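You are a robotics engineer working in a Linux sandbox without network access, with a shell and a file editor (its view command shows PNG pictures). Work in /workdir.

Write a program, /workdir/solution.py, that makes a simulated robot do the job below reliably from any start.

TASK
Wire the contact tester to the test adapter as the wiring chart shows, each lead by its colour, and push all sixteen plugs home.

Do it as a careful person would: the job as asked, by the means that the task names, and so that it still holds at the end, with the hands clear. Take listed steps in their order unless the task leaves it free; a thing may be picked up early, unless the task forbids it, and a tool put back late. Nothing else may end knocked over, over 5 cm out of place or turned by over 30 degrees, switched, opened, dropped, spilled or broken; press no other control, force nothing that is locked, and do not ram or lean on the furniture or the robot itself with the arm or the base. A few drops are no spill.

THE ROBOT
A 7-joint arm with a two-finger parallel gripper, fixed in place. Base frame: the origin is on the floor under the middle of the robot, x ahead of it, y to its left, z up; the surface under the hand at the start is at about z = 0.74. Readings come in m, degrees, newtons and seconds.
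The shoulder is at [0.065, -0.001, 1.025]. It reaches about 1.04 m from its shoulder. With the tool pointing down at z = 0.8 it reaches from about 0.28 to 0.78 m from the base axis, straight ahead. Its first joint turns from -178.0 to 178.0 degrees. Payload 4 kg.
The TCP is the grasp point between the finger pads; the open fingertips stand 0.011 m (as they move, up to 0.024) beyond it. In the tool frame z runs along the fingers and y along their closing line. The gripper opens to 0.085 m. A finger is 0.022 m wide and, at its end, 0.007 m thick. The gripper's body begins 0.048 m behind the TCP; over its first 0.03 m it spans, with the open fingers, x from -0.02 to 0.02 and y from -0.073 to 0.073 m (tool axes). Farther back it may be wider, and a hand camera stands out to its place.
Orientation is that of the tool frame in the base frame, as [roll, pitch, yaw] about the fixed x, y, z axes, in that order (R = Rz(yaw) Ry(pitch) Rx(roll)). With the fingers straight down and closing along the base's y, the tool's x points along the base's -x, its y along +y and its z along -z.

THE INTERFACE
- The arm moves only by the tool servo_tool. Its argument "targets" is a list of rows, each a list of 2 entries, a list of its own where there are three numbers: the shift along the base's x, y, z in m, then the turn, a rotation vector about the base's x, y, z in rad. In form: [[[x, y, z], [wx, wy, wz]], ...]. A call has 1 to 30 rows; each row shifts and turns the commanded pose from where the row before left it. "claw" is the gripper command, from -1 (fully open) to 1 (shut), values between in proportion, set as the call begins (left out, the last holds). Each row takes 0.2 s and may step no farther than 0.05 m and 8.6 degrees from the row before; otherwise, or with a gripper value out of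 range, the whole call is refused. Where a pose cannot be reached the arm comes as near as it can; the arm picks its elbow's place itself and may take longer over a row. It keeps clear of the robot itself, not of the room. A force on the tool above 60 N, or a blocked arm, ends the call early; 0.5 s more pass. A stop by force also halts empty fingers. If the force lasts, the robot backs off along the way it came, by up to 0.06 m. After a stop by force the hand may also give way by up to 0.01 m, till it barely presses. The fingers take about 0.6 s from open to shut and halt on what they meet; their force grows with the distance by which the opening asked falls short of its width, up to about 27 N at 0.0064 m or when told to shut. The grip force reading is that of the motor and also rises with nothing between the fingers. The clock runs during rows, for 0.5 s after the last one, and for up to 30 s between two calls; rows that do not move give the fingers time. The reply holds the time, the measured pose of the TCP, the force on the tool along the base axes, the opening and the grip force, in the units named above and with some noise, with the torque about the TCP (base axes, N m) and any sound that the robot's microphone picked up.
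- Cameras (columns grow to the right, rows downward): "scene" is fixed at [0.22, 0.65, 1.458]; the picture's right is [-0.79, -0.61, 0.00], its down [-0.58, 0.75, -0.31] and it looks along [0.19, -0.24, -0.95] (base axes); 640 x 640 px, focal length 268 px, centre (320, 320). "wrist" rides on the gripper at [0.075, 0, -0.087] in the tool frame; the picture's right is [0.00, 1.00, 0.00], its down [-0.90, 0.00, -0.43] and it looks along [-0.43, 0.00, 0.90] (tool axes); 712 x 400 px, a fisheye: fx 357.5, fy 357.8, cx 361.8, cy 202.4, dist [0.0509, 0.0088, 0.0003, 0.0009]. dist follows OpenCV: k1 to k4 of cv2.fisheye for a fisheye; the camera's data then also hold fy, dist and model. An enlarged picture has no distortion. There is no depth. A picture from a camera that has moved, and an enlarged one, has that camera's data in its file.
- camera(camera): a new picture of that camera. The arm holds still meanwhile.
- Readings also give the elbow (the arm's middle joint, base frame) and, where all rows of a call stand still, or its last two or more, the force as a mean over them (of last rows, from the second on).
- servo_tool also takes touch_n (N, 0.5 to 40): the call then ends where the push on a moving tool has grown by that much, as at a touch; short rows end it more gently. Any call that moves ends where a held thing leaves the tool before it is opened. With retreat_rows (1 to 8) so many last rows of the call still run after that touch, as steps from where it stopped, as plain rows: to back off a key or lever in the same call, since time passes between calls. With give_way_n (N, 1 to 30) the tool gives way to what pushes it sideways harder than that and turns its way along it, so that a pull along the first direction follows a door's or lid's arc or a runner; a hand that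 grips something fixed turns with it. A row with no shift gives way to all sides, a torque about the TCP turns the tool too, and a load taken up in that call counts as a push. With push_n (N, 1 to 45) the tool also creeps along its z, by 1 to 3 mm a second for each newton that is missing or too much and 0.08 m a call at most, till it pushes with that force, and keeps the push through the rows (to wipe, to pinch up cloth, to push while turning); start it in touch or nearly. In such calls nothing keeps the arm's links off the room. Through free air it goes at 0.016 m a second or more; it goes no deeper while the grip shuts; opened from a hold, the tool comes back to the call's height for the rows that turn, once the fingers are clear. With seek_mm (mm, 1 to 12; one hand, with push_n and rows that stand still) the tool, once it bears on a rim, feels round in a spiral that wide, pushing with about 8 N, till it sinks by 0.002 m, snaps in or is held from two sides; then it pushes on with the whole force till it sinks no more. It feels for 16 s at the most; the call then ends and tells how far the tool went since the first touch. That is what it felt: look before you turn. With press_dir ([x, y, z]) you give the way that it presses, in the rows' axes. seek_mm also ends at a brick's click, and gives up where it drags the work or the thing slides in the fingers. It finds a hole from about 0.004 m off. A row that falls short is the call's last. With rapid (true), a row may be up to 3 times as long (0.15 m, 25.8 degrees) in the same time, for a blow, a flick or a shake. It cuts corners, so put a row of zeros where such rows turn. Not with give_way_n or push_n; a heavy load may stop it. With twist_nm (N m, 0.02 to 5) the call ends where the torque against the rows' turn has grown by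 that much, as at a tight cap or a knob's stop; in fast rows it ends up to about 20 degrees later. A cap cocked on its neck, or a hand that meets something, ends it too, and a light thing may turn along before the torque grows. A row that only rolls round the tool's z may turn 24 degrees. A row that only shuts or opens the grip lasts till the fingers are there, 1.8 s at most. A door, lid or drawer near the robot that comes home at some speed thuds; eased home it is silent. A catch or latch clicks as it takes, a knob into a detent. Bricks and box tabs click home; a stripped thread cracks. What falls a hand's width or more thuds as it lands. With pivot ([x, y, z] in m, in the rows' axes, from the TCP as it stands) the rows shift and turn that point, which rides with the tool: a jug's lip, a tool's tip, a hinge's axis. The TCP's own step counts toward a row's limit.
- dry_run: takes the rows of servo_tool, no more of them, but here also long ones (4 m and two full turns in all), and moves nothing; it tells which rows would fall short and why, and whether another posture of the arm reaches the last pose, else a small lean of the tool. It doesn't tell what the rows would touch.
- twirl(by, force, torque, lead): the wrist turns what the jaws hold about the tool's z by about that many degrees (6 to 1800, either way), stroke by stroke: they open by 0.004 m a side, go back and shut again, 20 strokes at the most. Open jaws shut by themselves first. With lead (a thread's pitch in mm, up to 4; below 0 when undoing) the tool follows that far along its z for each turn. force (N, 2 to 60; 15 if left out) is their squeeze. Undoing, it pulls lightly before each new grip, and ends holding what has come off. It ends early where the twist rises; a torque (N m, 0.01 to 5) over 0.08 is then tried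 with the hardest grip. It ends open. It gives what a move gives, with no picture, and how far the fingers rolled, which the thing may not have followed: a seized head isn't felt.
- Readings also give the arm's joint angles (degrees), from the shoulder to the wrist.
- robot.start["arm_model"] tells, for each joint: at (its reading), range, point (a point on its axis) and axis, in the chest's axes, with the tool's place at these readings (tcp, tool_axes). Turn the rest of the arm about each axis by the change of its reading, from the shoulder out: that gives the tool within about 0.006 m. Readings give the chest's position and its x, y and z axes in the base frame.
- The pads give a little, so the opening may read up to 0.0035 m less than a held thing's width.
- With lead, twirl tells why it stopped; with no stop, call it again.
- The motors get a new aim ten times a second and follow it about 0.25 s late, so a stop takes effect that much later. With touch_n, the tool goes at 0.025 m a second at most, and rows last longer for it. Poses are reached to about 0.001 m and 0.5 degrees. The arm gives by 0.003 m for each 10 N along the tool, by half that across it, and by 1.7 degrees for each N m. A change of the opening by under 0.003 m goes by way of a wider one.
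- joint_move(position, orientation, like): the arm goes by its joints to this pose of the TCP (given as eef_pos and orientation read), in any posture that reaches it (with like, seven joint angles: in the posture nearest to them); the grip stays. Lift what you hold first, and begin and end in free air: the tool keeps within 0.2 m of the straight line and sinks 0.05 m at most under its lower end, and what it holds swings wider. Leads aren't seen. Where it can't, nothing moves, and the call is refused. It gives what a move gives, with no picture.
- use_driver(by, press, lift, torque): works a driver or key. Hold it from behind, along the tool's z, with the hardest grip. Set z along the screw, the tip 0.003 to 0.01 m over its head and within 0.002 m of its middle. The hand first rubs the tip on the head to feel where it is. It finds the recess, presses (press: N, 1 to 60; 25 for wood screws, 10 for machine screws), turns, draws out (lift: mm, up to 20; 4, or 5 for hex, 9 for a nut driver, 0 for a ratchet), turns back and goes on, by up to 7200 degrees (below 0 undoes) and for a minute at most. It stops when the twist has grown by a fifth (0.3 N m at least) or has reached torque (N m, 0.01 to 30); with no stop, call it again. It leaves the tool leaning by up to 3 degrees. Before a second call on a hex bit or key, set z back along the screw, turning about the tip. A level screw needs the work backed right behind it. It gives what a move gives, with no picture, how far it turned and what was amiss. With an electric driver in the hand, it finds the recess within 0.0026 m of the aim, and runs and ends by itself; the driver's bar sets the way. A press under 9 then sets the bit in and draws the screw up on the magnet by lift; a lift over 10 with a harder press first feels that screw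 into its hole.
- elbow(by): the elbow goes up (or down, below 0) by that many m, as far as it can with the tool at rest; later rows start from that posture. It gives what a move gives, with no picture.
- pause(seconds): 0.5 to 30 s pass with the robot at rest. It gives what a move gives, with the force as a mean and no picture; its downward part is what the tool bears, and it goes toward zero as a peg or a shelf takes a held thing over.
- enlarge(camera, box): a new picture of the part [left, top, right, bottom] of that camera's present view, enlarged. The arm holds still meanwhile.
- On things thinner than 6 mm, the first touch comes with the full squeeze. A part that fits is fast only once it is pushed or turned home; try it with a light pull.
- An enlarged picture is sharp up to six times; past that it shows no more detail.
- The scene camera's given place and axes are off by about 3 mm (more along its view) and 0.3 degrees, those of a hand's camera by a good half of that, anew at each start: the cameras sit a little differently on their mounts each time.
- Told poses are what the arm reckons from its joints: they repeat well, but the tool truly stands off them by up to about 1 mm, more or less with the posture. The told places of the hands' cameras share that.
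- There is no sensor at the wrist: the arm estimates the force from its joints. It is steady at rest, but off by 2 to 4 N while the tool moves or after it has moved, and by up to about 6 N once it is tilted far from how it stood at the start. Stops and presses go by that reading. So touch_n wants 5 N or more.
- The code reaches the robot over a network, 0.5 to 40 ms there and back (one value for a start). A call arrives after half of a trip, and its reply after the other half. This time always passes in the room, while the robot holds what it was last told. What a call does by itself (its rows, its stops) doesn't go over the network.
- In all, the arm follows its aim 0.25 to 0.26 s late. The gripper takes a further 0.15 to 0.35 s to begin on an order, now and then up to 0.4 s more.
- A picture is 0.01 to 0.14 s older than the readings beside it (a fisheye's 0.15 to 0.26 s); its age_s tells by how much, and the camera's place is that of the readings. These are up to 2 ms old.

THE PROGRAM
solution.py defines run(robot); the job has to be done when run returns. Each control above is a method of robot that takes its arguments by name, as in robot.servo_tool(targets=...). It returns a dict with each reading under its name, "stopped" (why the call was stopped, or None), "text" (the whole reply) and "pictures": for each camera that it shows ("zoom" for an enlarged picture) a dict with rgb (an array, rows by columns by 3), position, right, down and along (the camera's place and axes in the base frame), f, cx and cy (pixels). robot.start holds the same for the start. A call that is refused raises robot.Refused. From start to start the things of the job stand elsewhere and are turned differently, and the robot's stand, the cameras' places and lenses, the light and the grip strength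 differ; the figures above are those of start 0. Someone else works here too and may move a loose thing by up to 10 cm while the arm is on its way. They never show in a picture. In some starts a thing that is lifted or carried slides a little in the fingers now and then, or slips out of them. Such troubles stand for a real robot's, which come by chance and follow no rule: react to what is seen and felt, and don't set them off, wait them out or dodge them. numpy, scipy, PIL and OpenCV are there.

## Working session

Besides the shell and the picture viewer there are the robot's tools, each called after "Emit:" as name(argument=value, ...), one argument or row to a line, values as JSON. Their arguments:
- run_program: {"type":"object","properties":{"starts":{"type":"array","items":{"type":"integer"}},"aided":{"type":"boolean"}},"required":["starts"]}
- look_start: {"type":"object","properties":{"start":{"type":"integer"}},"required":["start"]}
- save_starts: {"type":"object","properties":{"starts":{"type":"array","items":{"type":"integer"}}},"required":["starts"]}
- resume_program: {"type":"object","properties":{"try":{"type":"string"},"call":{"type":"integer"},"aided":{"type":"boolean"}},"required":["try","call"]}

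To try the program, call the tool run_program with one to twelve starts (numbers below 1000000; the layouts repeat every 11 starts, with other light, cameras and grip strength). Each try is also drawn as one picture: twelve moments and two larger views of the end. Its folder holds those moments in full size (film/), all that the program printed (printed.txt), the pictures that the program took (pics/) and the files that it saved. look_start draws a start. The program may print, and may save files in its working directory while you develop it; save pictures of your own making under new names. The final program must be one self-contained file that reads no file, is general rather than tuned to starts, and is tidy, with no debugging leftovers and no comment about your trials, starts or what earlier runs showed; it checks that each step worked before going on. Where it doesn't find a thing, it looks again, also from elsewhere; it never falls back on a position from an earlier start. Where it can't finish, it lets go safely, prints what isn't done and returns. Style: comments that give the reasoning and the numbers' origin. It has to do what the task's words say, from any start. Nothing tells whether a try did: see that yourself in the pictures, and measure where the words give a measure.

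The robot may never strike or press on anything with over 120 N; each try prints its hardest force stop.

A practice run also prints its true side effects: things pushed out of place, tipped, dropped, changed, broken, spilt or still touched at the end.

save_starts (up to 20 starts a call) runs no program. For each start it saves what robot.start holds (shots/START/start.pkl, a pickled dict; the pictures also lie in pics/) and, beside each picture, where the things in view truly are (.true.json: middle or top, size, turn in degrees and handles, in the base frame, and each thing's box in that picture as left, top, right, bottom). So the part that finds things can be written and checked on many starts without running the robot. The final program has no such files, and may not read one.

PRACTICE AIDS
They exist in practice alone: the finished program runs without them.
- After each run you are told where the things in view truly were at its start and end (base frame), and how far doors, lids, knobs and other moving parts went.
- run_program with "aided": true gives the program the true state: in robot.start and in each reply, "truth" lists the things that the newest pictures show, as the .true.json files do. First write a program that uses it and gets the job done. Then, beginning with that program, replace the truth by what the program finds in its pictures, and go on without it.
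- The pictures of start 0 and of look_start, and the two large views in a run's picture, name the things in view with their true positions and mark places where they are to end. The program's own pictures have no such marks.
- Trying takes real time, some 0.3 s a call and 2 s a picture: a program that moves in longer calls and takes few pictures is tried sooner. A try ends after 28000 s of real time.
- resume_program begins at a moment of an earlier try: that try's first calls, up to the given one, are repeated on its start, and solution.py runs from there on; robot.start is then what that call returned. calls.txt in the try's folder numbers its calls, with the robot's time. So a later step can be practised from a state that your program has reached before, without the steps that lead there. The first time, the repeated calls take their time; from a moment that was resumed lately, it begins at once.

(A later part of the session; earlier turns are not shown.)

View /workdir/pics/a.png

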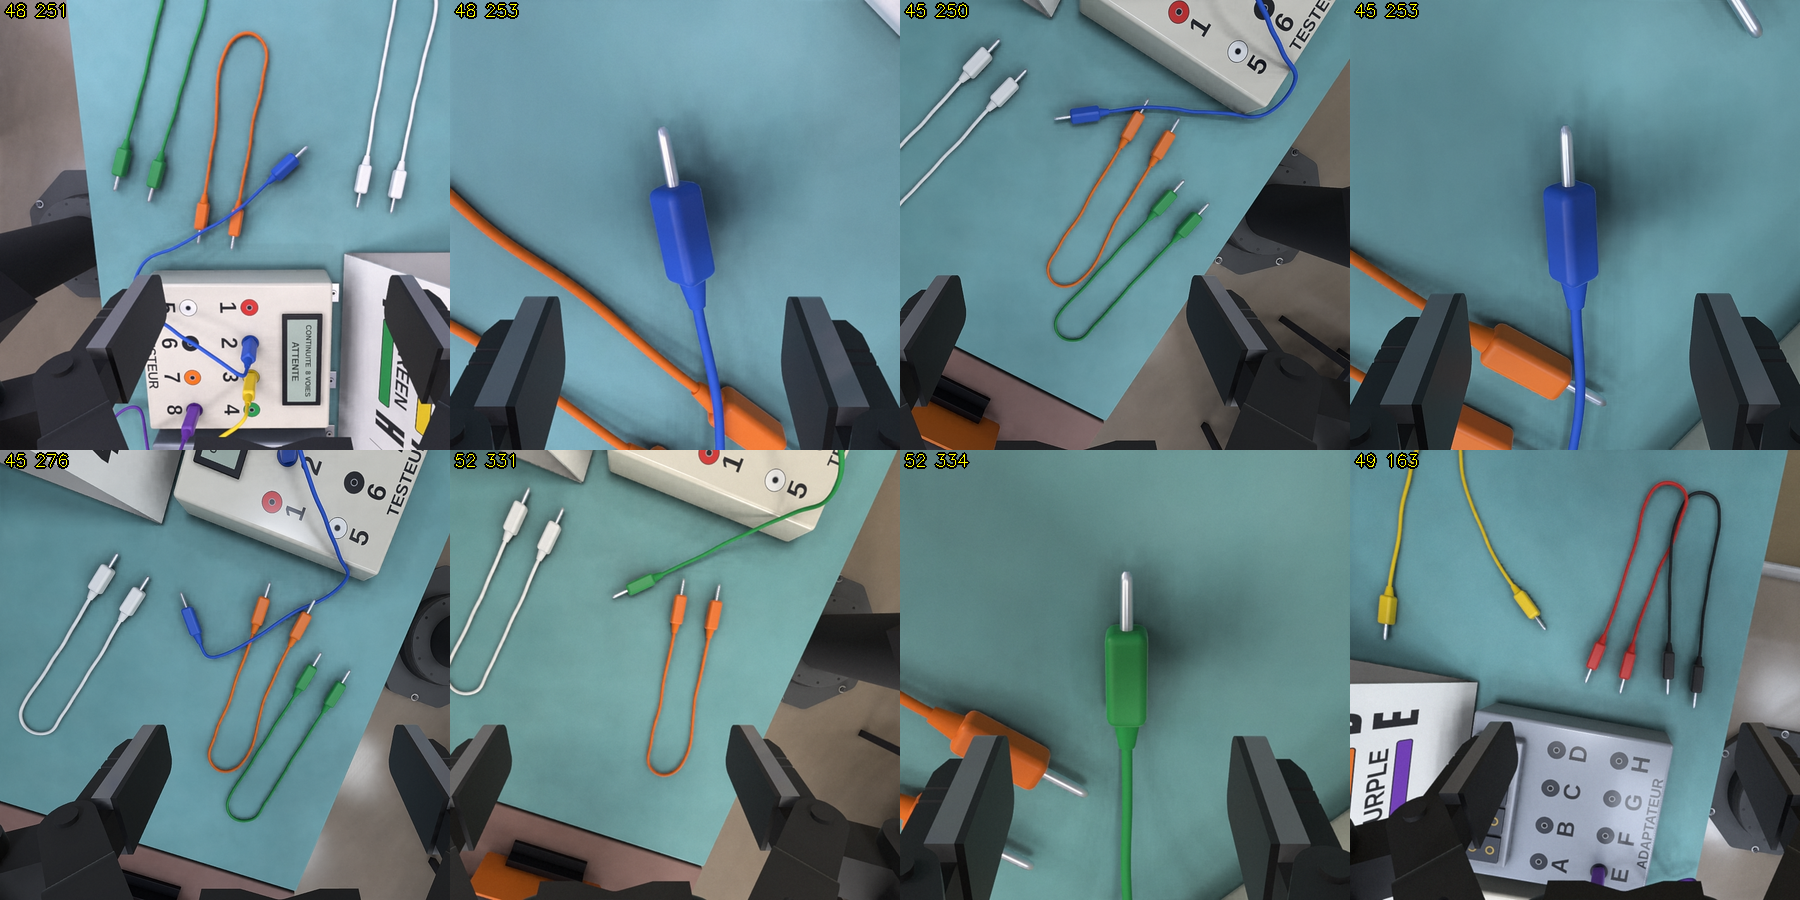

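```bash
cd /workdir; wc -l src/*; cat src/10_base.py src/15_shapes.py
```

```text
   148 src/10_base.py
    81 src/15_shapes.py
   251 src/20_arm.py
    96 src/25_see.py
   122 src/30_bench.py
    67 src/35_chart.py
   421 src/40_plugs.py
   644 src/50_work.py
   260 src/60_job.py
    43 src/90_dev.py
  2133 total
import collections
import contextlib
import itertools

import cv2
import numpy as np
from scipy import ndimage
from scipy.optimize import least_squares, linear_sum_assignment
from scipy.spatial.transform import Rotation

# ---------------------------------------------------------------------------
# The equipment. Lengths are in m, measured by triangulation in enlarged
# pictures. Bench frame: the origin is on the mat under socket 1, x runs along
# the socket rows toward the adapter, y toward the chart, z up.
# ---------------------------------------------------------------------------
EX, EY, UP = np.eye(3)
NEARLY_UP = UP + 1e-3 * EX          # has a cross product with upright things too
PANEL_Z = 0.050                     # top of both boxes
RING_R = 0.0095                     # coloured ring round a socket
SOCKETS = {name: np.array([0.042 * (i % 4) + 0.200 * (i // 8), -0.066 * (i % 8 // 4), PANEL_Z])
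           for i, name in enumerate("12345678ABCDEFGH")}
PANEL_MIDDLE = np.mean(list(SOCKETS.values()), axis=0)
# The paints, as RGB in neutral light; the tester's rings show them in this order.
PAINTS = {"red": (200, 45, 45), "blue": (45, 85, 200), "yellow": (220, 190, 45),
          "green": (45, 150, 75), "white": (220, 222, 228), "black": (42, 42, 46),
          "orange": (230, 115, 45), "purple": (110, 55, 170)}


class Trouble(Exception):
    """A step didn't work; the caller may look again and repeat it."""


class Snag(Trouble):
    """A wire holds the hand back."""


def unit(v):
    v = np.asarray(v, float)
    return v / (np.linalg.norm(v, axis=-1, keepdims=True) + 1e-12)


def norm(v):
    return np.linalg.norm(v, axis=-1)


def dot(a, b):
    return np.sum(a * b, axis=-1)


def turn(vector):
    """Rotation matrix of a rotation vector."""
    return Rotation.from_rotvec(vector).as_matrix()


def turn_of(matrix):
    """Rotation vector of a rotation matrix."""
    return Rotation.from_matrix(matrix).as_rotvec()


def apart(pose, other):
    """The distance between two poses; a turn counts as at 10 cm from its axis."""
    return max(norm(pose[0] - other[0]), 0.1 * norm(turn_of(pose[1] @ other[1].T)))


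def level(heading):
    """Level unit vector with this heading (degrees from x toward y)."""
    a = np.radians(heading)
    return np.stack([np.cos(a), np.sin(a), np.zeros_like(a)], axis=-1)


def heading_of(v):
    return np.degrees(np.arctan2(v[..., 1], v[..., 0]))


def wrap(degrees):
    return (degrees + 180) % 360 - 180


def tool_axes(heading, dip):
    """Tool axes (as columns) for fingers that point `dip` degrees below the level
    direction `heading` and close level. Below a dip of 90 the camera is on top."""
    h, d = level(heading), np.radians(dip)[..., None]
    x, z = h * np.sin(d) + UP * np.cos(d), h * np.cos(d) - UP * np.sin(d)
    return np.stack([x, np.cross(z, x), z], axis=-1)


def grid(*axes):
    """Every combination of the given values, one flat array for each axis."""
    return [a.ravel() for a in np.meshgrid(*axes, indexing="ij")]


def sample(image, px):
    """Bilinear values of an image at pixel places (pixel centres lie at +0.5)."""
    flat = (px.reshape(-1, 2) - 0.5).astype(np.float32)
    count = len(flat)
    flat = np.pad(flat, ((0, -count % 1024), (0, 0))).reshape(-1, 1024, 2)  # remap limits a side
    out = cv2.remap(image, flat, None, cv2.INTER_LINEAR, borderMode=cv2.BORDER_CONSTANT)
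    return out.reshape((-1,) + image.shape[2:])[:count].reshape(px.shape[:-1] + image.shape[2:])


def blur(image, sigma):
    return cv2.GaussianBlur(image.astype(np.float32), (0, 0), sigma)


class View:
    """A picture without distortion, and its camera (axes: right, down, along as columns)."""

    def __init__(self, picture, place, axes):
        self.rgb, self.f = picture["rgb"], picture["f"]
        self.centre = np.array([picture["cx"], picture["cy"]])
        self.place, self.axes = place, axes
        self.tool = None        # a wrist view's tool pose (place, axes) ...
        self.opening = None     # ... and finger opening
        self.known, self.gains, self.paints = None, None, {}      # kept by paint_map

    def pixel(self, points):
        q = (points - self.place) @ self.axes
        return self.centre + self.f * q[..., :2] / np.maximum(q[..., 2:], 1e-3)

    def scale(self, point):
        """Pixels for each metre at a point."""
        return self.f / norm(point - self.place)

    def ray(self, px):
        q = (np.asarray(px, float) - self.centre) / self.f
        return unit(np.concatenate([q, np.ones_like(q[..., :1])], axis=-1) @ self.axes.T)

    def at_height(self, px, z):
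        ray = self.ray(px)
        return self.place + ray * ((z - self.place[2]) / ray[..., 2])[..., None]

    def inside(self, points, border=2):
        px = self.pixel(points)
        return np.all((px > border) & (px < np.array(self.rgb.shape[1::-1]) - border), axis=-1)

    def plan(self, xs, ys, z, image=None):
        """The picture (or a map of its size) laid on the level plane at height z."""
        x, y = np.meshgrid(xs, ys)
        points = np.stack([x, y, np.full_like(x, z)], axis=-1)
        return sample(self.rgb if image is None else image, self.pixel(points))


def told_pose(picture):
    """A camera's place and axes in the base frame, as the robot tells them."""
    axes = np.column_stack([picture[k] for k in ("right", "down", "along")])
    return np.array(picture["position"], float), Rotation.from_matrix(axes).as_matrix()


# ---------------------------------------------------------------------------
# Shapes, for keeping clear. A box is (x0, y0, z0, x1, y1, z1).
# ---------------------------------------------------------------------------
BODY_HALF, BODY_SIDE, BODY_ROUND = 0.016, 0.0065, 0.003     # a plug's 32 x 13 x 13 mm body
PIN_END, TAIL_END = 0.034, -0.026   # along its axis, from the middle of the body
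PIN_LENGTH = PIN_END - BODY_HALF
MAT = (-0.42, -0.20, -1.0, 0.75, 0.31, 0.0)
TESTER = (-0.027, -0.124, 0.0, 0.153, 0.096, PANEL_Z)
ADAPTER = (0.173, -0.124, 0.0, 0.353, 0.096, PANEL_Z)
FURNITURE = np.array([MAT, TESTER, ADAPTER,
                      (0.193, 0.030, 0.0, 0.333, 0.090, 0.070),     # the adapter's contact block
                      (-1.50, -0.25, -0.05, -0.44, 0.31, 0.10),     # the next bench and its trays
                      (-1.50, 0.29, -1.0, 1.50, 1.00, 2.0),         # wall behind, with its sill
                      (0.75, -2.00, -1.0, 1.50, 1.00, 2.0)])        # wall on the right
CHART_CORNER = np.array([-0.052, 0.115, 0.0])   # lower left
CHART_WIDTH, CHART_HEIGHT = 0.425, 0.31
CHART_UP = unit([0, 0.165, 0.26])
CORNERS = np.array(list(itertools.product((0, 3), (1, 4), (2, 5))))


def fingertip(opening):
    """How far the fingertips stand beyond the TCP: they swing on 57 mm links."""
    return 0.024 - 0.057 + np.sqrt(0.057 ** 2 - (opening / 2 - 0.006) ** 2)


def finger_boxes(opening):
    """Pad, its backing and the linkage of both fingers, in the tool frame."""
    y, z = opening / 2, fingertip(opening)
    one = np.array([(-0.011, y, z - 0.038, 0.011, y + 0.007, z),
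                    (-0.0075, y + 0.007, z - 0.038, 0.0075, y + 0.017, z - 0.009),
                    (-0.014, y, z - 0.058, 0.014, y + 0.030, z - 0.038),
                    (-0.020, y * 0.6 + 0.002, -0.06, 0.020, 0.064 + y * 0.25, z - 0.058)])
    return np.vstack([one, one[:, [0, 4, 2, 3, 1, 5]] * [1, -1, 1, 1, -1, 1]])


def hand_boxes(opening):
    return np.vstack([finger_boxes(opening),
                      [(-0.030, -0.070, -0.090, 0.030, 0.070, -0.060),      # knuckles
                       (-0.040, -0.040, -0.310, 0.040, 0.040, -0.090),      # body and wrist
                       (0.065, -0.014, -0.118, 0.097, 0.014, -0.087),       # camera
                       (-0.053, -0.016, -0.123, -0.030, 0.016, -0.084),     # block opposite it
                       (0.040, -0.046, -0.165, 0.082, 0.046, -0.140)]])     # the wrist's own module


def box_distance(points, boxes):
    """Distance from points to the nearest of some boxes; below 0 inside."""
    nearest = np.inf
    for box in np.atleast_2d(boxes).astype(np.float32):
        x, y, z = (np.maximum(box[i] - points[..., i], points[..., i] - box[i + 3]) for i in range(3))
        outside = np.sqrt(sum(np.maximum(d, 0) ** 2 for d in (x, y, z)))
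        nearest = np.minimum(nearest, outside + np.minimum(np.maximum(np.maximum(x, y), z), 0))
    return nearest


def room_at(points):
    """Distance from points to the fixed things. The chart may be loose, so it gets 1 cm more."""
    q = points - CHART_CORNER
    chart = np.maximum(q @ np.cross(EX, CHART_UP), abs(q[..., 0] - CHART_WIDTH / 2) - CHART_WIDTH / 2)
    return np.minimum(box_distance(points, FURNITURE), chart - 0.01)


def clearance(p, R, opening):
    """Room between the hand and the fixed things, for tool poses. The pads may come close;
    parts farther back are given a margin that grows to 2 cm."""
    points = np.vstack([np.column_stack(grid(*[
        np.linspace(box[i], box[i + 3], 2 + int((box[i + 3] - box[i]) / 0.036)) for i in range(3)]))
        for box in hand_boxes(opening)])
    margin = np.clip(-0.1 * points[:, 2], 0, 0.02)
    placed = p[..., None, :] + points @ np.swapaxes(R, -1, -2)
    return np.min(room_at(placed.astype(np.float32)) - margin, axis=-1)


def crowding(p, R, boxes, points):
    """How many of the points lie in or within 1 mm of tool-frame boxes, for each tool pose."""
    counts = np.zeros(len(p))
    for i in range(0, len(p) if len(points) else 0, 200):
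        local = ((points - p[i:i + 200, None]) @ R[i:i + 200]).astype(np.float32)
        counts[i:i + 200] = np.sum(box_distance(local, boxes) < 0.001, axis=1)
    return counts
```

```bash
cd /workdir; cat src/20_arm.py src/60_job.py src/90_dev.py
```

```text
# ---------------------------------------------------------------------------
# The arm, commanded in the bench frame
# ---------------------------------------------------------------------------
FULL_OPENING = 0.085
ROW_SHIFT, ROW_TURN = 0.045, 8.0    # just under the limits of a servo row
SNAG_N = 7      # above the force reading's own error, below the 11 N that pull a plug out


class Arm:
    def __init__(self, robot):
        self.robot = robot
        self.origin, self.frame = np.zeros(3), np.eye(3)    # the bench, in the base frame
        self.take(robot.start)
        self.heard = ""         # the sounds of the latest move
        self.popped = False     # was a plug heard to leave its socket?
        self.tugs = 0           # how often a wire has held the hand back
        # Rows count from the commanded pose, so that is kept beside the measured one.
        self.aim_base = self.pose_base
        self.lens = robot.start["pictures"]["wrist"]
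        place, axes = told_pose(self.lens)
        p, R = self.pose_base
        self.told_mount = R.T @ (place - p), R.T @ axes     # wrist camera in the tool frame
        self.mount = self.told_mount
        model = robot.start["arm_model"]
        joints = np.array(model["point"]) + robot.start["chest position"]
        self.shoulder_base = np.array([*joints[0, :2], joints[1, 2]])
        self.upper = norm(joints[3] - joints[1])
        self.fore = norm(joints[5] - joints[3])
        self.longest = self.upper + self.fore - 0.012       # the elbow stays bent by 20 degrees
        self.hand = norm(np.array(model["tcp"]) - model["point"][5])

    def take(self, reply):
        self.reply = reply
        self.pose_base = (np.array(reply["eef_pos"], float),
                          Rotation.from_euler("xyz", reply["orientation"], degrees=True).as_matrix())
        self.opening = reply["gripper_width"]
        self.joints = np.array(reply["joint angles"], float)
        self.touched = "as much as was asked" in (reply.get("stopped") or "")

    def to_bench(self, p, R):
        return (p - self.origin) @ self.frame, self.frame.T @ R

    def to_base(self, p, R):
        return self.origin + self.frame @ p, self.frame @ R

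    @property
    def pose(self):
        return self.to_bench(*self.pose_base)

    @property
    def aim(self):
        return self.to_bench(*self.aim_base)

    @property
    def shoulder(self):
        return (self.shoulder_base - self.origin) @ self.frame

    force = property(lambda self: np.array(self.reply.get("mean force", self.reply["contact_force"])) @ self.frame)  #D
    # ----- reach -----

    def posture(self, p, R):
        """For tool poses: the distance from shoulder to wrist, and the seven joint angles
        (degrees) with the elbow straight up and the wrist bent forward."""
        x, z = R[..., 0], R[..., 2]
        line = p - self.hand * z - self.shoulder
        reach, line = norm(line), unit(line)
        side = unit(np.cross(UP, line))
        lift, bend = (np.arccos(np.clip((reach ** 2 + a ** 2 - b ** 2) / (2 * reach * a), -1, 1))
                      for a, b in [(self.upper, self.fore), (self.fore, self.upper)])
        fore = line * np.cos(bend)[..., None] - np.cross(line, side) * np.sin(bend)[..., None]
        hinge = unit(np.cross(fore, z))
        return reach, np.degrees([
            np.radians(heading_of(line @ self.frame.T)), np.arccos(line[..., 2]) - lift,
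            0 * reach, lift + bend,
            np.arctan2(dot(np.cross(hinge, side), fore), dot(side, hinge)),
            np.arccos(np.clip(dot(fore, z), -1, 1)),
            np.arctan2(dot(x, hinge), dot(x, np.cross(z, hinge)))])

    def ease(self, p, R):
        """How far tool poses stay inside the arm's range: below 0 is out of it, 1 is ample.
        A nearly straight wrist counts as out, because joints 5 and 7 whirl round there."""
        reach, (*_, j5, j6, j7) = self.posture(p, R)
        ahead = (p - self.hand * R[..., 2] - self.shoulder)[..., 1]     # of the robot's own stand
        return np.minimum.reduce([(self.longest - reach) / 0.05,
                                  (reach - 0.27) / 0.05,    # the elbow's stop is at 0.245
                                  (ahead - 0.11) / 0.05, (112 - j6) / 15, (j6 - 22) / 18,
                                  (115 - abs(j5)) / 25, (160 - abs(j7)) / 25, np.ones_like(reach)])

    def drawn_in(self, p, R):
        """A tool pose, shifted toward the shoulder as far as the arm would be too short for it."""
        line = p - self.hand * R[:, 2] - self.shoulder
        return p - unit(line) * max(0, norm(line) - self.longest), R

    def within_reach(self, place, point, R):
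        """The tool pose that brings a point of the tool to a place, with axes R or as nearly so as
        the arm's range and the room allow."""
        lean, roll = grid(np.arange(-20, 71, 5.0), np.arange(-180, 180, 10.0))
        axis = np.cross(unit((place - self.shoulder) * [1, 1, 0]), UP)
        Rs = turn(np.radians(lean)[:, None] * axis) @ turn(np.radians(roll)[:, None] * UP) @ R
        ps = place - Rs @ point
        cost = abs(lean) / 20 + abs(roll) / 30 + 30 * np.maximum(0.35 - self.ease(ps, Rs), 0)
        best = np.argsort(cost)[:60]
        i = best[np.argmin(cost[best] + 20 * (clearance(ps[best], Rs[best], self.opening) < 0.005))]
        return ps[i], Rs[i]

    def lean_and_roll(self, p, R):
        """Splits an orientation into its lean from straight down (a rotation vector) and its
        heading, the latter unwrapped round the arm's own direction as joint 7 demands."""
        axis = np.cross(-UP, R[:, 2])
        lean = unit(axis) * np.arctan2(norm(axis), -R[2, 2])
        outward = 90 + wrap(heading_of(p - self.hand * R[:, 2] - self.shoulder) - 90)
        expected = outward + self.posture(p, R)[1][6]
        return lean, expected + wrap(heading_of(turn(-lean) @ R[:, 0]) - expected)

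    def path(self, stations, point=(0, 0, 0), step=ROW_SHIFT, start=None):
        """Poses, a row apart, through the stations. `point` (tool frame) moves in straight
        lines, and the tool rolls the way round that spares joint 7 its stop."""
        poses = [start or self.aim]
        for p1, R1 in stations:
            p0, R0 = poses[-1]
            (lean0, roll0), (lean1, roll1) = self.lean_and_roll(p0, R0), self.lean_and_roll(p1, R1)
            if norm(turn_of(R1 @ R0.T)) < 0.2:
                roll1 = roll0 + wrap(roll1 - roll0)
            angle = np.hypot(np.degrees(norm(lean1 - lean0)), roll1 - roll0)
            for count in itertools.count(max(1, int(max(norm(p1 - p0) / step, angle / ROW_TURN)))):
                t = np.linspace(0, 1, count + 1)[:, None]
                Rs = turn(lean0 + t * (lean1 - lean0)) @ tool_axes(
                    roll0 + t[:, 0] * (roll1 - roll0), np.full(count + 1, 90.0))
                ps = (1 - t) * (p0 + R0 @ point) + t * (p1 + R1 @ point) - Rs @ point
                turns = np.degrees(norm(turn_of(Rs[1:] @ Rs[:-1].transpose(0, 2, 1))))
                if norm(np.diff(ps, axis=0)).max() <= step * 1.05 and turns.max() <= ROW_TURN * 1.05:
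                    break
            poses += list(zip(ps[1:], Rs[1:]))
        return poses[1:]

    def rows(self, poses):
        poses = [self.aim_base] + [self.to_base(*pose) for pose in poses]
        return [[(p1 - p0).tolist(), turn_of(R1 @ R0.T).tolist()]
                for (p0, R0), (p1, R1) in zip(poses, poses[1:])]

    # ----- moving -----

    def follow(self, poses, opening=None, rest=0, **options):
        """Runs through the poses and `rest` still rows. Returns why it stopped early, or None."""
        poses = list(poses) + [poses[-1] if len(poses) else self.aim] * rest
        if opening is not None:
            options["claw"] = float(np.clip(1 - 2 * opening / FULL_OPENING, -1, 1))
        self.heard = ""
        for first in range(0, len(poses), 30):
            part = poses[first:first + 30]
            self.take(self.robot.servo_tool(targets=self.rows(part), **options))
            self.heard += str(self.reply.get("heard", ""))
            self.popped |= "pop" in self.heard
            self.aim_base = self.to_base(*part[-1])
            if self.reply["stopped"] or apart(self.pose, self.aim) > 0.025:     # no push bends it so
                if not self.reply["stopped"]: log("SHORT", self.pose[0], self.aim[0], self.joints)  #D
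                self.aim_base = self.pose_base
                return self.reply["stopped"] or "it fell short"
        return None

    def travel(self, stations, point=(0, 0, 0), step=ROW_SHIFT, rest=1, feel=False, **options):
        """Goes through free air. The arm lets its elbow sag sideways as the hand turns, so long
        ways go in stretches with the elbow raised again after each. If it is to `feel` for wires
        and one holds it back, it retraces its way till that is slack, and tries once more."""
        poses = [self.aim] + self.path(stations, point, step)
        at, caught, last = 0, None, len(poses) - 1
        if feel:
            options["touch_n"] = SNAG_N
        while at < last:
            end = last if last - at <= 14 else at + min(14, (last - at) // 2)
            before = self.force  #D
            stopped = self.follow(poses[at + 1:end + 1], rest=rest * (end == last), **options)
            if self.touched:
                here = self.pose
                self.tugs += 1
                log("TUG", here[0], self.force - before); shot(self); self.look(here[0] + 0.02 * here[1][:, 2])  #D
                end = at = min(range(at, end + 1), key=lambda i: apart(poses[i], here))
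                while at and apart(poses[at], here) < 0.03:
                    at -= 1
                self.follow(poses[at:max(end, at + 1)][::-1], rest=1)
                if caught and apart(here, caught) < 0.03:
                    raise Snag("a wire holds the hand back")
                caught = here
                continue
            if not stopped and apart(self.pose, self.aim) > 0.004:
                log("RESYNC", self.pose[0], self.aim[0], self.joints)  #D
                self.aim_base = self.pose_base      # a stop under load leaves the two out of step
                stopped = self.move(*poses[end])
            if not self.reply["stopped"] and abs(self.joints[2]) > 30 and self.pose[0][2] > 0.06:
                self.take(self.robot.elbow(by=0.3))
            if stopped or apart(self.pose, self.aim) > 0.007:
                self.aim_base = self.pose_base
                raise Trouble(f"the arm didn't get there ({stopped or 'it fell short'})")
            at = end

    def contorted(self):
        """Has the wrist flipped or the elbow sunk? Then rows no longer go where `ease` expects."""
        return self.joints[5] < 0 or abs(self.joints[2]) > 70

    def change_posture(self, p, R):
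        """Goes to a pose by the joints, ending with the elbow up and the wrist bent forward."""
        place, axes = self.to_base(p, R)
        self.take(self.robot.joint_move(
            position=place.tolist(), like=self.posture(p, R)[1].tolist(),
            orientation=Rotation.from_matrix(axes).as_euler("xyz", degrees=True).tolist()))
        self.aim_base = self.pose_base

    def unload(self):
        """Brings the commanded pose back to the measured one, so that the arm stops pressing."""
        self.follow([self.pose])

    def move(self, p, R=None, step=ROW_SHIFT, **options):
        station = np.asarray(p, float), self.aim[1] if R is None else R
        return self.follow(self.path([station], step=step), **options)

    def grip(self, opening):
        self.follow([], opening=opening, rest=1)

    # ----- looking -----

    def wrist_view(self, picture):
        """Places a wrist picture by the tool's pose and the calibrated mount. The place that
        comes with a picture wanders by 3 mm against the tool's as the hand turns."""
        p, R = self.to_bench(*picture["tool"])
        view = View(picture, p + R @ self.mount[0], R @ self.mount[1])
        view.tool, view.opening = (p, R), self.opening
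        return view

    def snap(self, target, size):
        """An enlarged wrist picture, `size` fisheye pixels wide, round a point."""
        p, R = self.pose
        q = ((target - p) @ R - self.mount[0]) @ self.mount[1]
        angle = np.arctan2(norm(q[:2]), q[2])
        px = unit(q[:2]) * self.lens["f"] * angle * (1 + self.lens["dist"][0] * angle ** 2)
        px += self.lens["cx"], self.lens["cy"]
        limit = np.array(self.lens["rgb"].shape[1::-1]) - size
        left, top = np.clip(px - size / 2, 0, limit).astype(int).tolist()
        reply = self.robot.enlarge(camera="wrist", box=[left, top, left + size, top + size])
        return dict(reply["pictures"]["zoom"], tool=self.pose_base)

    def look(self, target, size=400):
        return self.wrist_view(self.snap(target, size))

    def viewpoint(self, target, distance, R, above=0.0):
        """The tool pose with axes R whose camera sees `target` from that distance, `above`
        degrees over the middle of its picture (the fingers fill the lower part)."""
        a = np.radians(above)
        sight = self.mount[1] @ [0, -np.sin(a), np.cos(a)]
        return target - R @ (self.mount[0] + distance * sight), R


# ---------------------------------------------------------------------------
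# The job
# ---------------------------------------------------------------------------
MOST_STEPS, MOST_INSPECTIONS = 18, 10       # for one lead, and in all; then it gives up
Choice = collections.namedtuple("Choice", "cost plug grasp clutter views")


class Job:
    def __init__(self, robot):
        self.robot = robot
        self.mishaps = Trouble, robot.Refused
        self.arm = Arm(robot)
        self.worker = Worker(self.arm)
        self.chart = {}         # colour: its two sockets
        self.sides = {}         # colour: the side on which the lead was last seen
        self.problems = {}      # colour: the latest mishap with that lead
        self.doubtful = []      # sockets whose plugs the last inspection didn't see home
        self.steps = collections.Counter()      # colour: the steps spent on that lead
        self.urgent = None      # the colour of a lead that is in another one's way
        self.strained = set()   # sockets whose wire was tugged since their plug went in

    def find_bench(self):
        scene, start = self.robot.start["pictures"]["scene"], self.arm.pose_base
        for _ in range(3):
            try:
                return calibrate(self.arm, scene)
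            except self.mishaps:
                # Back out of the scene camera's way, for a new picture.
                self.arm.travel([self.arm.to_bench(*start)])
                scene = self.robot.camera(camera="scene")["pictures"]["scene"]
        raise Trouble("the tester and the adapter weren't found")

    def survey(self, *where):
        """Like the worker's survey, but with a second go; no views if the arm can't get there."""
        for _ in range(2):
            with contextlib.suppress(*self.mishaps):
                return self.worker.survey(*where)
            log("TROUBLE survey")  #D
        return []

    def study_chart(self):
        """Reads the chart from one place after another, till two readings agree."""
        middle, readings = CHART_CORNER + CHART_WIDTH / 2 * EX + 0.15 * CHART_UP, []
        for sight, distance in [((0, 1, -1.4), 0.42), ((0, 1, -0.9), 0.45), ((0.3, 1, -0.7), 0.5)]:
            for view in self.survey(middle, sight, distance, EX):
                with contextlib.suppress(Trouble):
                    readings.append(read_chart(view))
                    if readings.count(readings[-1]) == 2:
                        return readings[-1]
        raise Trouble("the chart can't be read")

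    def prepare(self):
        self.find_bench()
        self.chart = self.study_chart()
        log(self.chart)  #D
        surveys = [self.survey(side) for side in SIDES]
        for colour in self.chart:
            found = [views and find_plugs(views, colour)[:2] for views in surveys]
            self.sides[colour] = SIDES[np.argmax([sum(plug.score ** 4 for plug in plugs) for plugs in found])]

    # ----- one lead -----

    def anchor(self, colour):
        """A socket that has a plug of this lead in it, or None."""
        return next((name for name in self.chart[colour] if name in self.worker.plugged), None)

    def open_leads(self):
        return [colour for colour, names in self.chart.items()
                if self.steps[colour] < MOST_STEPS and not set(names) <= set(self.worker.plugged)]

    def lead_on(self, colour, views):
        """An unfinished lead that lies across this one, or None. Shadows can pass for black wire."""
        shown = all if colour == "black" else any
        return next((other for other in self.open_leads() if other != colour
                     and shown(lies_on(view, other, colour) for view in views)), None)

    def is_loose_plug(self, plug, colour, views):
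        # Plugs in plain sight score over 0.7. On the boxes and the chart, look-alikes reach
        # about 0.62, and dark gaps more.
        limit = (0.5 if in_the_open(plug.centre) else 0.64) + 0.12 * (colour == "black")
        standing = any(norm(plug.centre - SOCKETS[name] - 0.02 * UP) < 0.015 for name in self.worker.plugged)
        on_chart = plug.centre[1] > CHART_CORNER[1] and plug.centre[2] > PANEL_Z
        return not (standing or on_chart) and (plug.score > limit or plainly_outlined(views, plug))

    def search(self, colour):
        """Looks in one place after another; yields the loose plugs of a colour where it sees any."""
        side, lying = self.sides[colour], []
        outward = np.sign(side[0] - PANEL_MIDDLE[0]) * EX
        places = [(side, -UP), (PANEL_MIDDLE + 0.1 * outward, -UP), (PANEL_MIDDLE - 0.1 * outward, -UP),
                  (side - 0.12 * EY, (0, 0.5, -1)), (side + 0.12 * (outward + EY), -UP),
                  (SIDES.sum(axis=0) - side, -UP)]
        for views in filter(None, itertools.starmap(self.survey, places)):
            lying.append(lying_points(views, set(PAINTS) - {colour}))
            self.worker.lying = np.vstack(lying)
            plugs = [plug for plug in find_plugs(views, colour) if self.is_loose_plug(plug, colour, views)]
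            log(colour, "x", plugs)  #D
            if plugs:
                yield plugs, views

    def options(self, colour):
        """A Choice for each loose plug seen, the best first. It looks till it has a good one."""
        choices, anchor = [], self.anchor(colour)
        for plugs, views in self.search(colour):
            clutter = Clutter(views)
            for plug in plugs[:1 if anchor else 2]:
                plug = sharpen_plug(views, plug) if plug.axis[2] else plug
                grasp = self.worker.plan_grasp(colour, plug, clutter)
                cost = grasp.cost if grasp else 100 + norm(plug.centre - self.arm.shoulder)
                cost += 20 * (not in_the_open(plug.centre)) + 60 * max(0.7 - plug.score, 0)
                choices.append(Choice(cost, plug, grasp, clutter, views))
            if any(choice.cost < 20 for choice in choices) or (anchor and plugs[0].score > 0.72):
                break
        return sorted(choices, key=lambda choice: choice.cost)

    def fish(self, colour, place):
        """Fetches a plug that the fingers can't get at onto the open mat, by its plugged twin."""
        worker, anchor = self.worker, self.anchor(colour)
        log("FISH", colour, anchor, place)  #D
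        self.sides[colour] = side_of(SOCKETS[anchor])
        worker.straddle(anchor)
        worker.unplug(anchor)
        worker.haul(place, self.sides[colour])
        worker.insert(colour, anchor, None)

    def advance(self, colour):
        """One step toward having both plugs of a lead in. A lead takes two steps if all goes well;
        after more, now and then another means is tried than the one that seems best."""
        self.steps[colour] += 1
        worker, step, anchor = self.worker, self.steps[colour], self.anchor(colour)
        choices = self.options(colour)
        best = choices[0] if choices else None
        # A lead that lies across this one would be carried along and fall between the boxes.
        self.urgent = self.lead_on(colour, best.views) if best and anchor and step < 6 else None
        if self.urgent:
            log("UNDER", self.urgent)  #D
            return
        # Grasps that cost over 7 are far askew, shallow or crowded, and often lose the plug.
        if best and step % 3 and (best.grasp is None or best.grasp.cost > 7):
            if worker.roll_clear(best.plug, best.clutter) or any(
                    worker.sweep(choice.plug, choice.clutter) for choice in choices[:2]):
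                return
        if anchor and (not best or best.cost > (26, 100)[step % 2] or step % 5 == 0):
            self.fish(colour, best.plug.centre if best else SOCKETS[anchor])
            return
        if not best or best.grasp is None:
            raise Trouble(f"no {colour} plug can be taken")
        _, plug, grasp, clutter, views = best
        self.sides[colour] = side = side_of(SOCKETS[anchor] if anchor else plug.centre)
        worker.pick(colour, plug, grasp, clutter, views)
        if not anchor:
            twin = max((other.plug for other in choices if norm(other.plug.centre - plug.centre) > 0.011),
                       key=score_of, default=None)
            # A twin that may lie among the standing plugs is lifted out before anything drags it.
            place = twin.centre if twin and in_the_open(twin.centre) else worker.haul((twin or plug).centre, side)
            worker.straighten(None)
            worker.haul(place, side)
        name = min(set(self.chart[colour]) - {anchor}, key=lambda name: abs(SOCKETS[name][0] - side[0]))
        worker.insert(colour, name, anchor)
        worker.misses.clear()

    def recover(self, colour, mishap):
        """Empties the hand after a mishap, putting a plug down on the mat if it can."""
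        worker, self.problems[colour] = self.worker, mishap
        log("TROUBLE", mishap)  #D
        shot(self.arm)  #D
        with contextlib.suppress(*self.mishaps):
            if worker.held is not None:
                worker.expect_plug()
                worker.put_down(self.sides[colour])
        with contextlib.suppress(*self.mishaps):
            worker.let_go()

    # ----- all of them -----

    def inspect(self):
        """The sockets whose plugs can't be seen home, from any of several sides. From this far a gap
        is good to about 0.5 mm, so a reading over that calls for more views."""
        plugged, views, gaps = self.worker.plugged, [], {}
        for names, inward in [("12345678", EX), ("ABCDEFGH", -EX)]:
            names = [name for name in names if name in plugged]
            for sight in (0.4 * EY + 0.8 * inward, EY - 0.2 * inward, 0.4 * EY - 0.8 * inward):
                if not names:
                    break
                middle = np.mean([SOCKETS[name] for name in names], axis=0)
                views += self.survey(middle + 0.02 * UP, sight - UP, 0.25, 0 * EX)
                gaps.update({name: standing_gap(views, SOCKETS[name], plugged[name]) for name in names})
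                log("inspect", {k: round(gaps[k] * 1000, 2) for k in names})  #D
                names = [name for name in names if gaps[name] > 0.0006]
        return [name for name, gap in gaps.items() if gap > 0.0009 or name in self.strained]

    def make_sure(self, name):
        """Presses a doubtful plug and looks at it closely. Returns whether that was all it needed."""
        worker, socket, colour = self.worker, SOCKETS[name], self.worker.plugged[name]
        log("INSPECT", name)  #D
        self.strained.discard(name)
        try:
            twin = next(other for other in self.chart[colour] if other != name)
            R = tool_axes(heading_of(worker.plan_stance(name, STANDING_HOLD, twin)[:, 0]), 90.0)
            worker.go(np.append(socket[:2], OVER_WIRES + fingertip(0)), R, opening=PICK_OPENING)
            worker.press(name, socket)
            if not worker.stands_proud(socket):
                worker.let_go()
                return True
            worker.unplug(name)
            worker.insert(colour, name, self.anchor(colour), rake=0.025)
        except self.mishaps as mishap:
            self.recover(colour, mishap)
        return False

    def wire(self):
        """Connects the leads, those with the most slack first so that it lies under the others. Work
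        on one lead can pull at another, so all are inspected and mended when a plug is heard to
        pop out, and at the end."""
        def rank(colour):       # a stubborn lead waits for the others after every six steps
            span = norm(np.subtract(*map(SOCKETS.get, self.chart[colour])))
            return self.steps[colour] // 6, span.round(3)

        for _ in range(MOST_INSPECTIONS):
            while self.open_leads() and not self.arm.popped:
                colour, self.urgent = self.urgent or min(self.open_leads(), key=rank), None
                anchor, tugs = self.anchor(colour), self.arm.tugs
                try:
                    self.advance(colour)
                except self.mishaps as mishap:
                    self.recover(colour, mishap)
                if anchor and self.arm.tugs > tugs:
                    self.strained.add(anchor)
                if overdue(self.arm): return  #D
            self.arm.popped = False
            self.doubtful = [name for name in self.inspect() if not self.make_sure(name)]
            if not (self.open_leads() or self.doubtful or self.arm.popped):
                break

    def undone(self):
        return [name for name in SOCKETS if name in self.doubtful or name not in self.worker.plugged]

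    def stand_clear(self):
        with contextlib.suppress(*self.mishaps):
            self.worker.let_go()
            self.worker.go(*self.arm.viewpoint(PANEL_MIDDLE, 0.4, tool_axes(90.0, 65.0), above=9),
                           opening=FULL_OPENING)
            self.arm.look(PANEL_MIDDLE, 300); log("panel")  #D


def run(robot):
    job = Job(robot)
    try:
        job.prepare()
        job.wire()
    except job.mishaps as mishap:
        print(f"Stopped: {mishap}")
    if job.chart:
        job.stand_clear()
    undone = job.undone()
    print(f"Not done: sockets {', '.join(undone)}" if undone else "All sixteen plugs are home.")
    for colour, problem in job.problems.items():
        if set(job.chart[colour]) & set(undone):
            print(f"The {colour} lead: {problem}")


import time as _time, pickle as _pickle
np.set_printoptions(precision=4, suppress=True, linewidth=200, legacy="1.25")
_T0 = _time.time(); _ARM = [None]; _N = [0]; _VIEWS = []
def log(*a):
    arm = _ARM[0]
    a = [round(float(x), 4) if isinstance(x, (float, np.floating)) else x for x in a]
    with open("log.txt", "a") as f:
        print("[%d %.0f/%.0f]" % (_N[0], arm.reply.get("time_s", 0) if arm else 0, _time.time() - _T0), *a, file=f)
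def dump(name, *a):
    _pickle.dump(a, open(name + ".pkl", "wb"))
class _Count:
    def __init__(s, r): s._r = r; s.start = r.start; s.Refused = r.Refused
    def __getattr__(s, k):
        def f(**kw):
            _N[0] += 1
            r = getattr(s._r, k)(**kw)
            s.truth = r.get("truth")
            if r.get("stopped") and "as much as was asked" not in r["stopped"]: log("STOP", r["stopped"][:200])
            if "would fall short" in r: log("DRY", r["text"][:200])
            odd = [l for l in r["text"].splitlines() if l.split(":")[0] not in r and k == "servo_tool" and not l.startswith("stopped")]
            if odd: log("ODD", str(odd)[:250])
            if r.get("heard"): log("HEARD", r["heard"])
            return r
        return f
_look = Arm.look
def _look2(self, target, size=400):
    v = _look(self, target, size)
    v.n = _N[0]
    with open("views.pkl", "ab") as f:
        _pickle.dump(dict(n=_N[0], f=v.f, cx=v.centre[0], cy=v.centre[1], place=v.place, axes=v.axes, tool=v.tool, opening=v.opening, truth=self.robot.truth, origin=self.origin, frame=self.frame, sum=int(v.rgb.sum())), f)
    return v
Arm.look = _look2
_init = Arm.__init__
def _init2(self, robot):
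    _init(self, _Count(robot)); _ARM[0] = self
    log("wall", _time.strftime("%H:%M:%S"))
Arm.__init__ = _init2
def overdue(arm): return arm.reply["time_s"] > 3100
def shot(arm, half=90):
    if not hasattr(arm, "scene"): arm.scene = arm.robot.camera(camera="scene")["pictures"]["scene"]
    px = np.clip(View(arm.scene, *told_pose(arm.scene)).pixel(np.append(arm.pose_base[0][:2], 0.37 + arm.pose_base[0][2] / 2)), half, 640 - half)
    r = arm.robot.enlarge(camera="scene", box=[int(px[0] - half), int(px[1] - half), int(px[0] + half), int(px[1] + half)])
    cv2.imwrite("shot_%04d.jpg" % _N[0], r["pictures"]["zoom"]["rgb"][..., ::-1])
```

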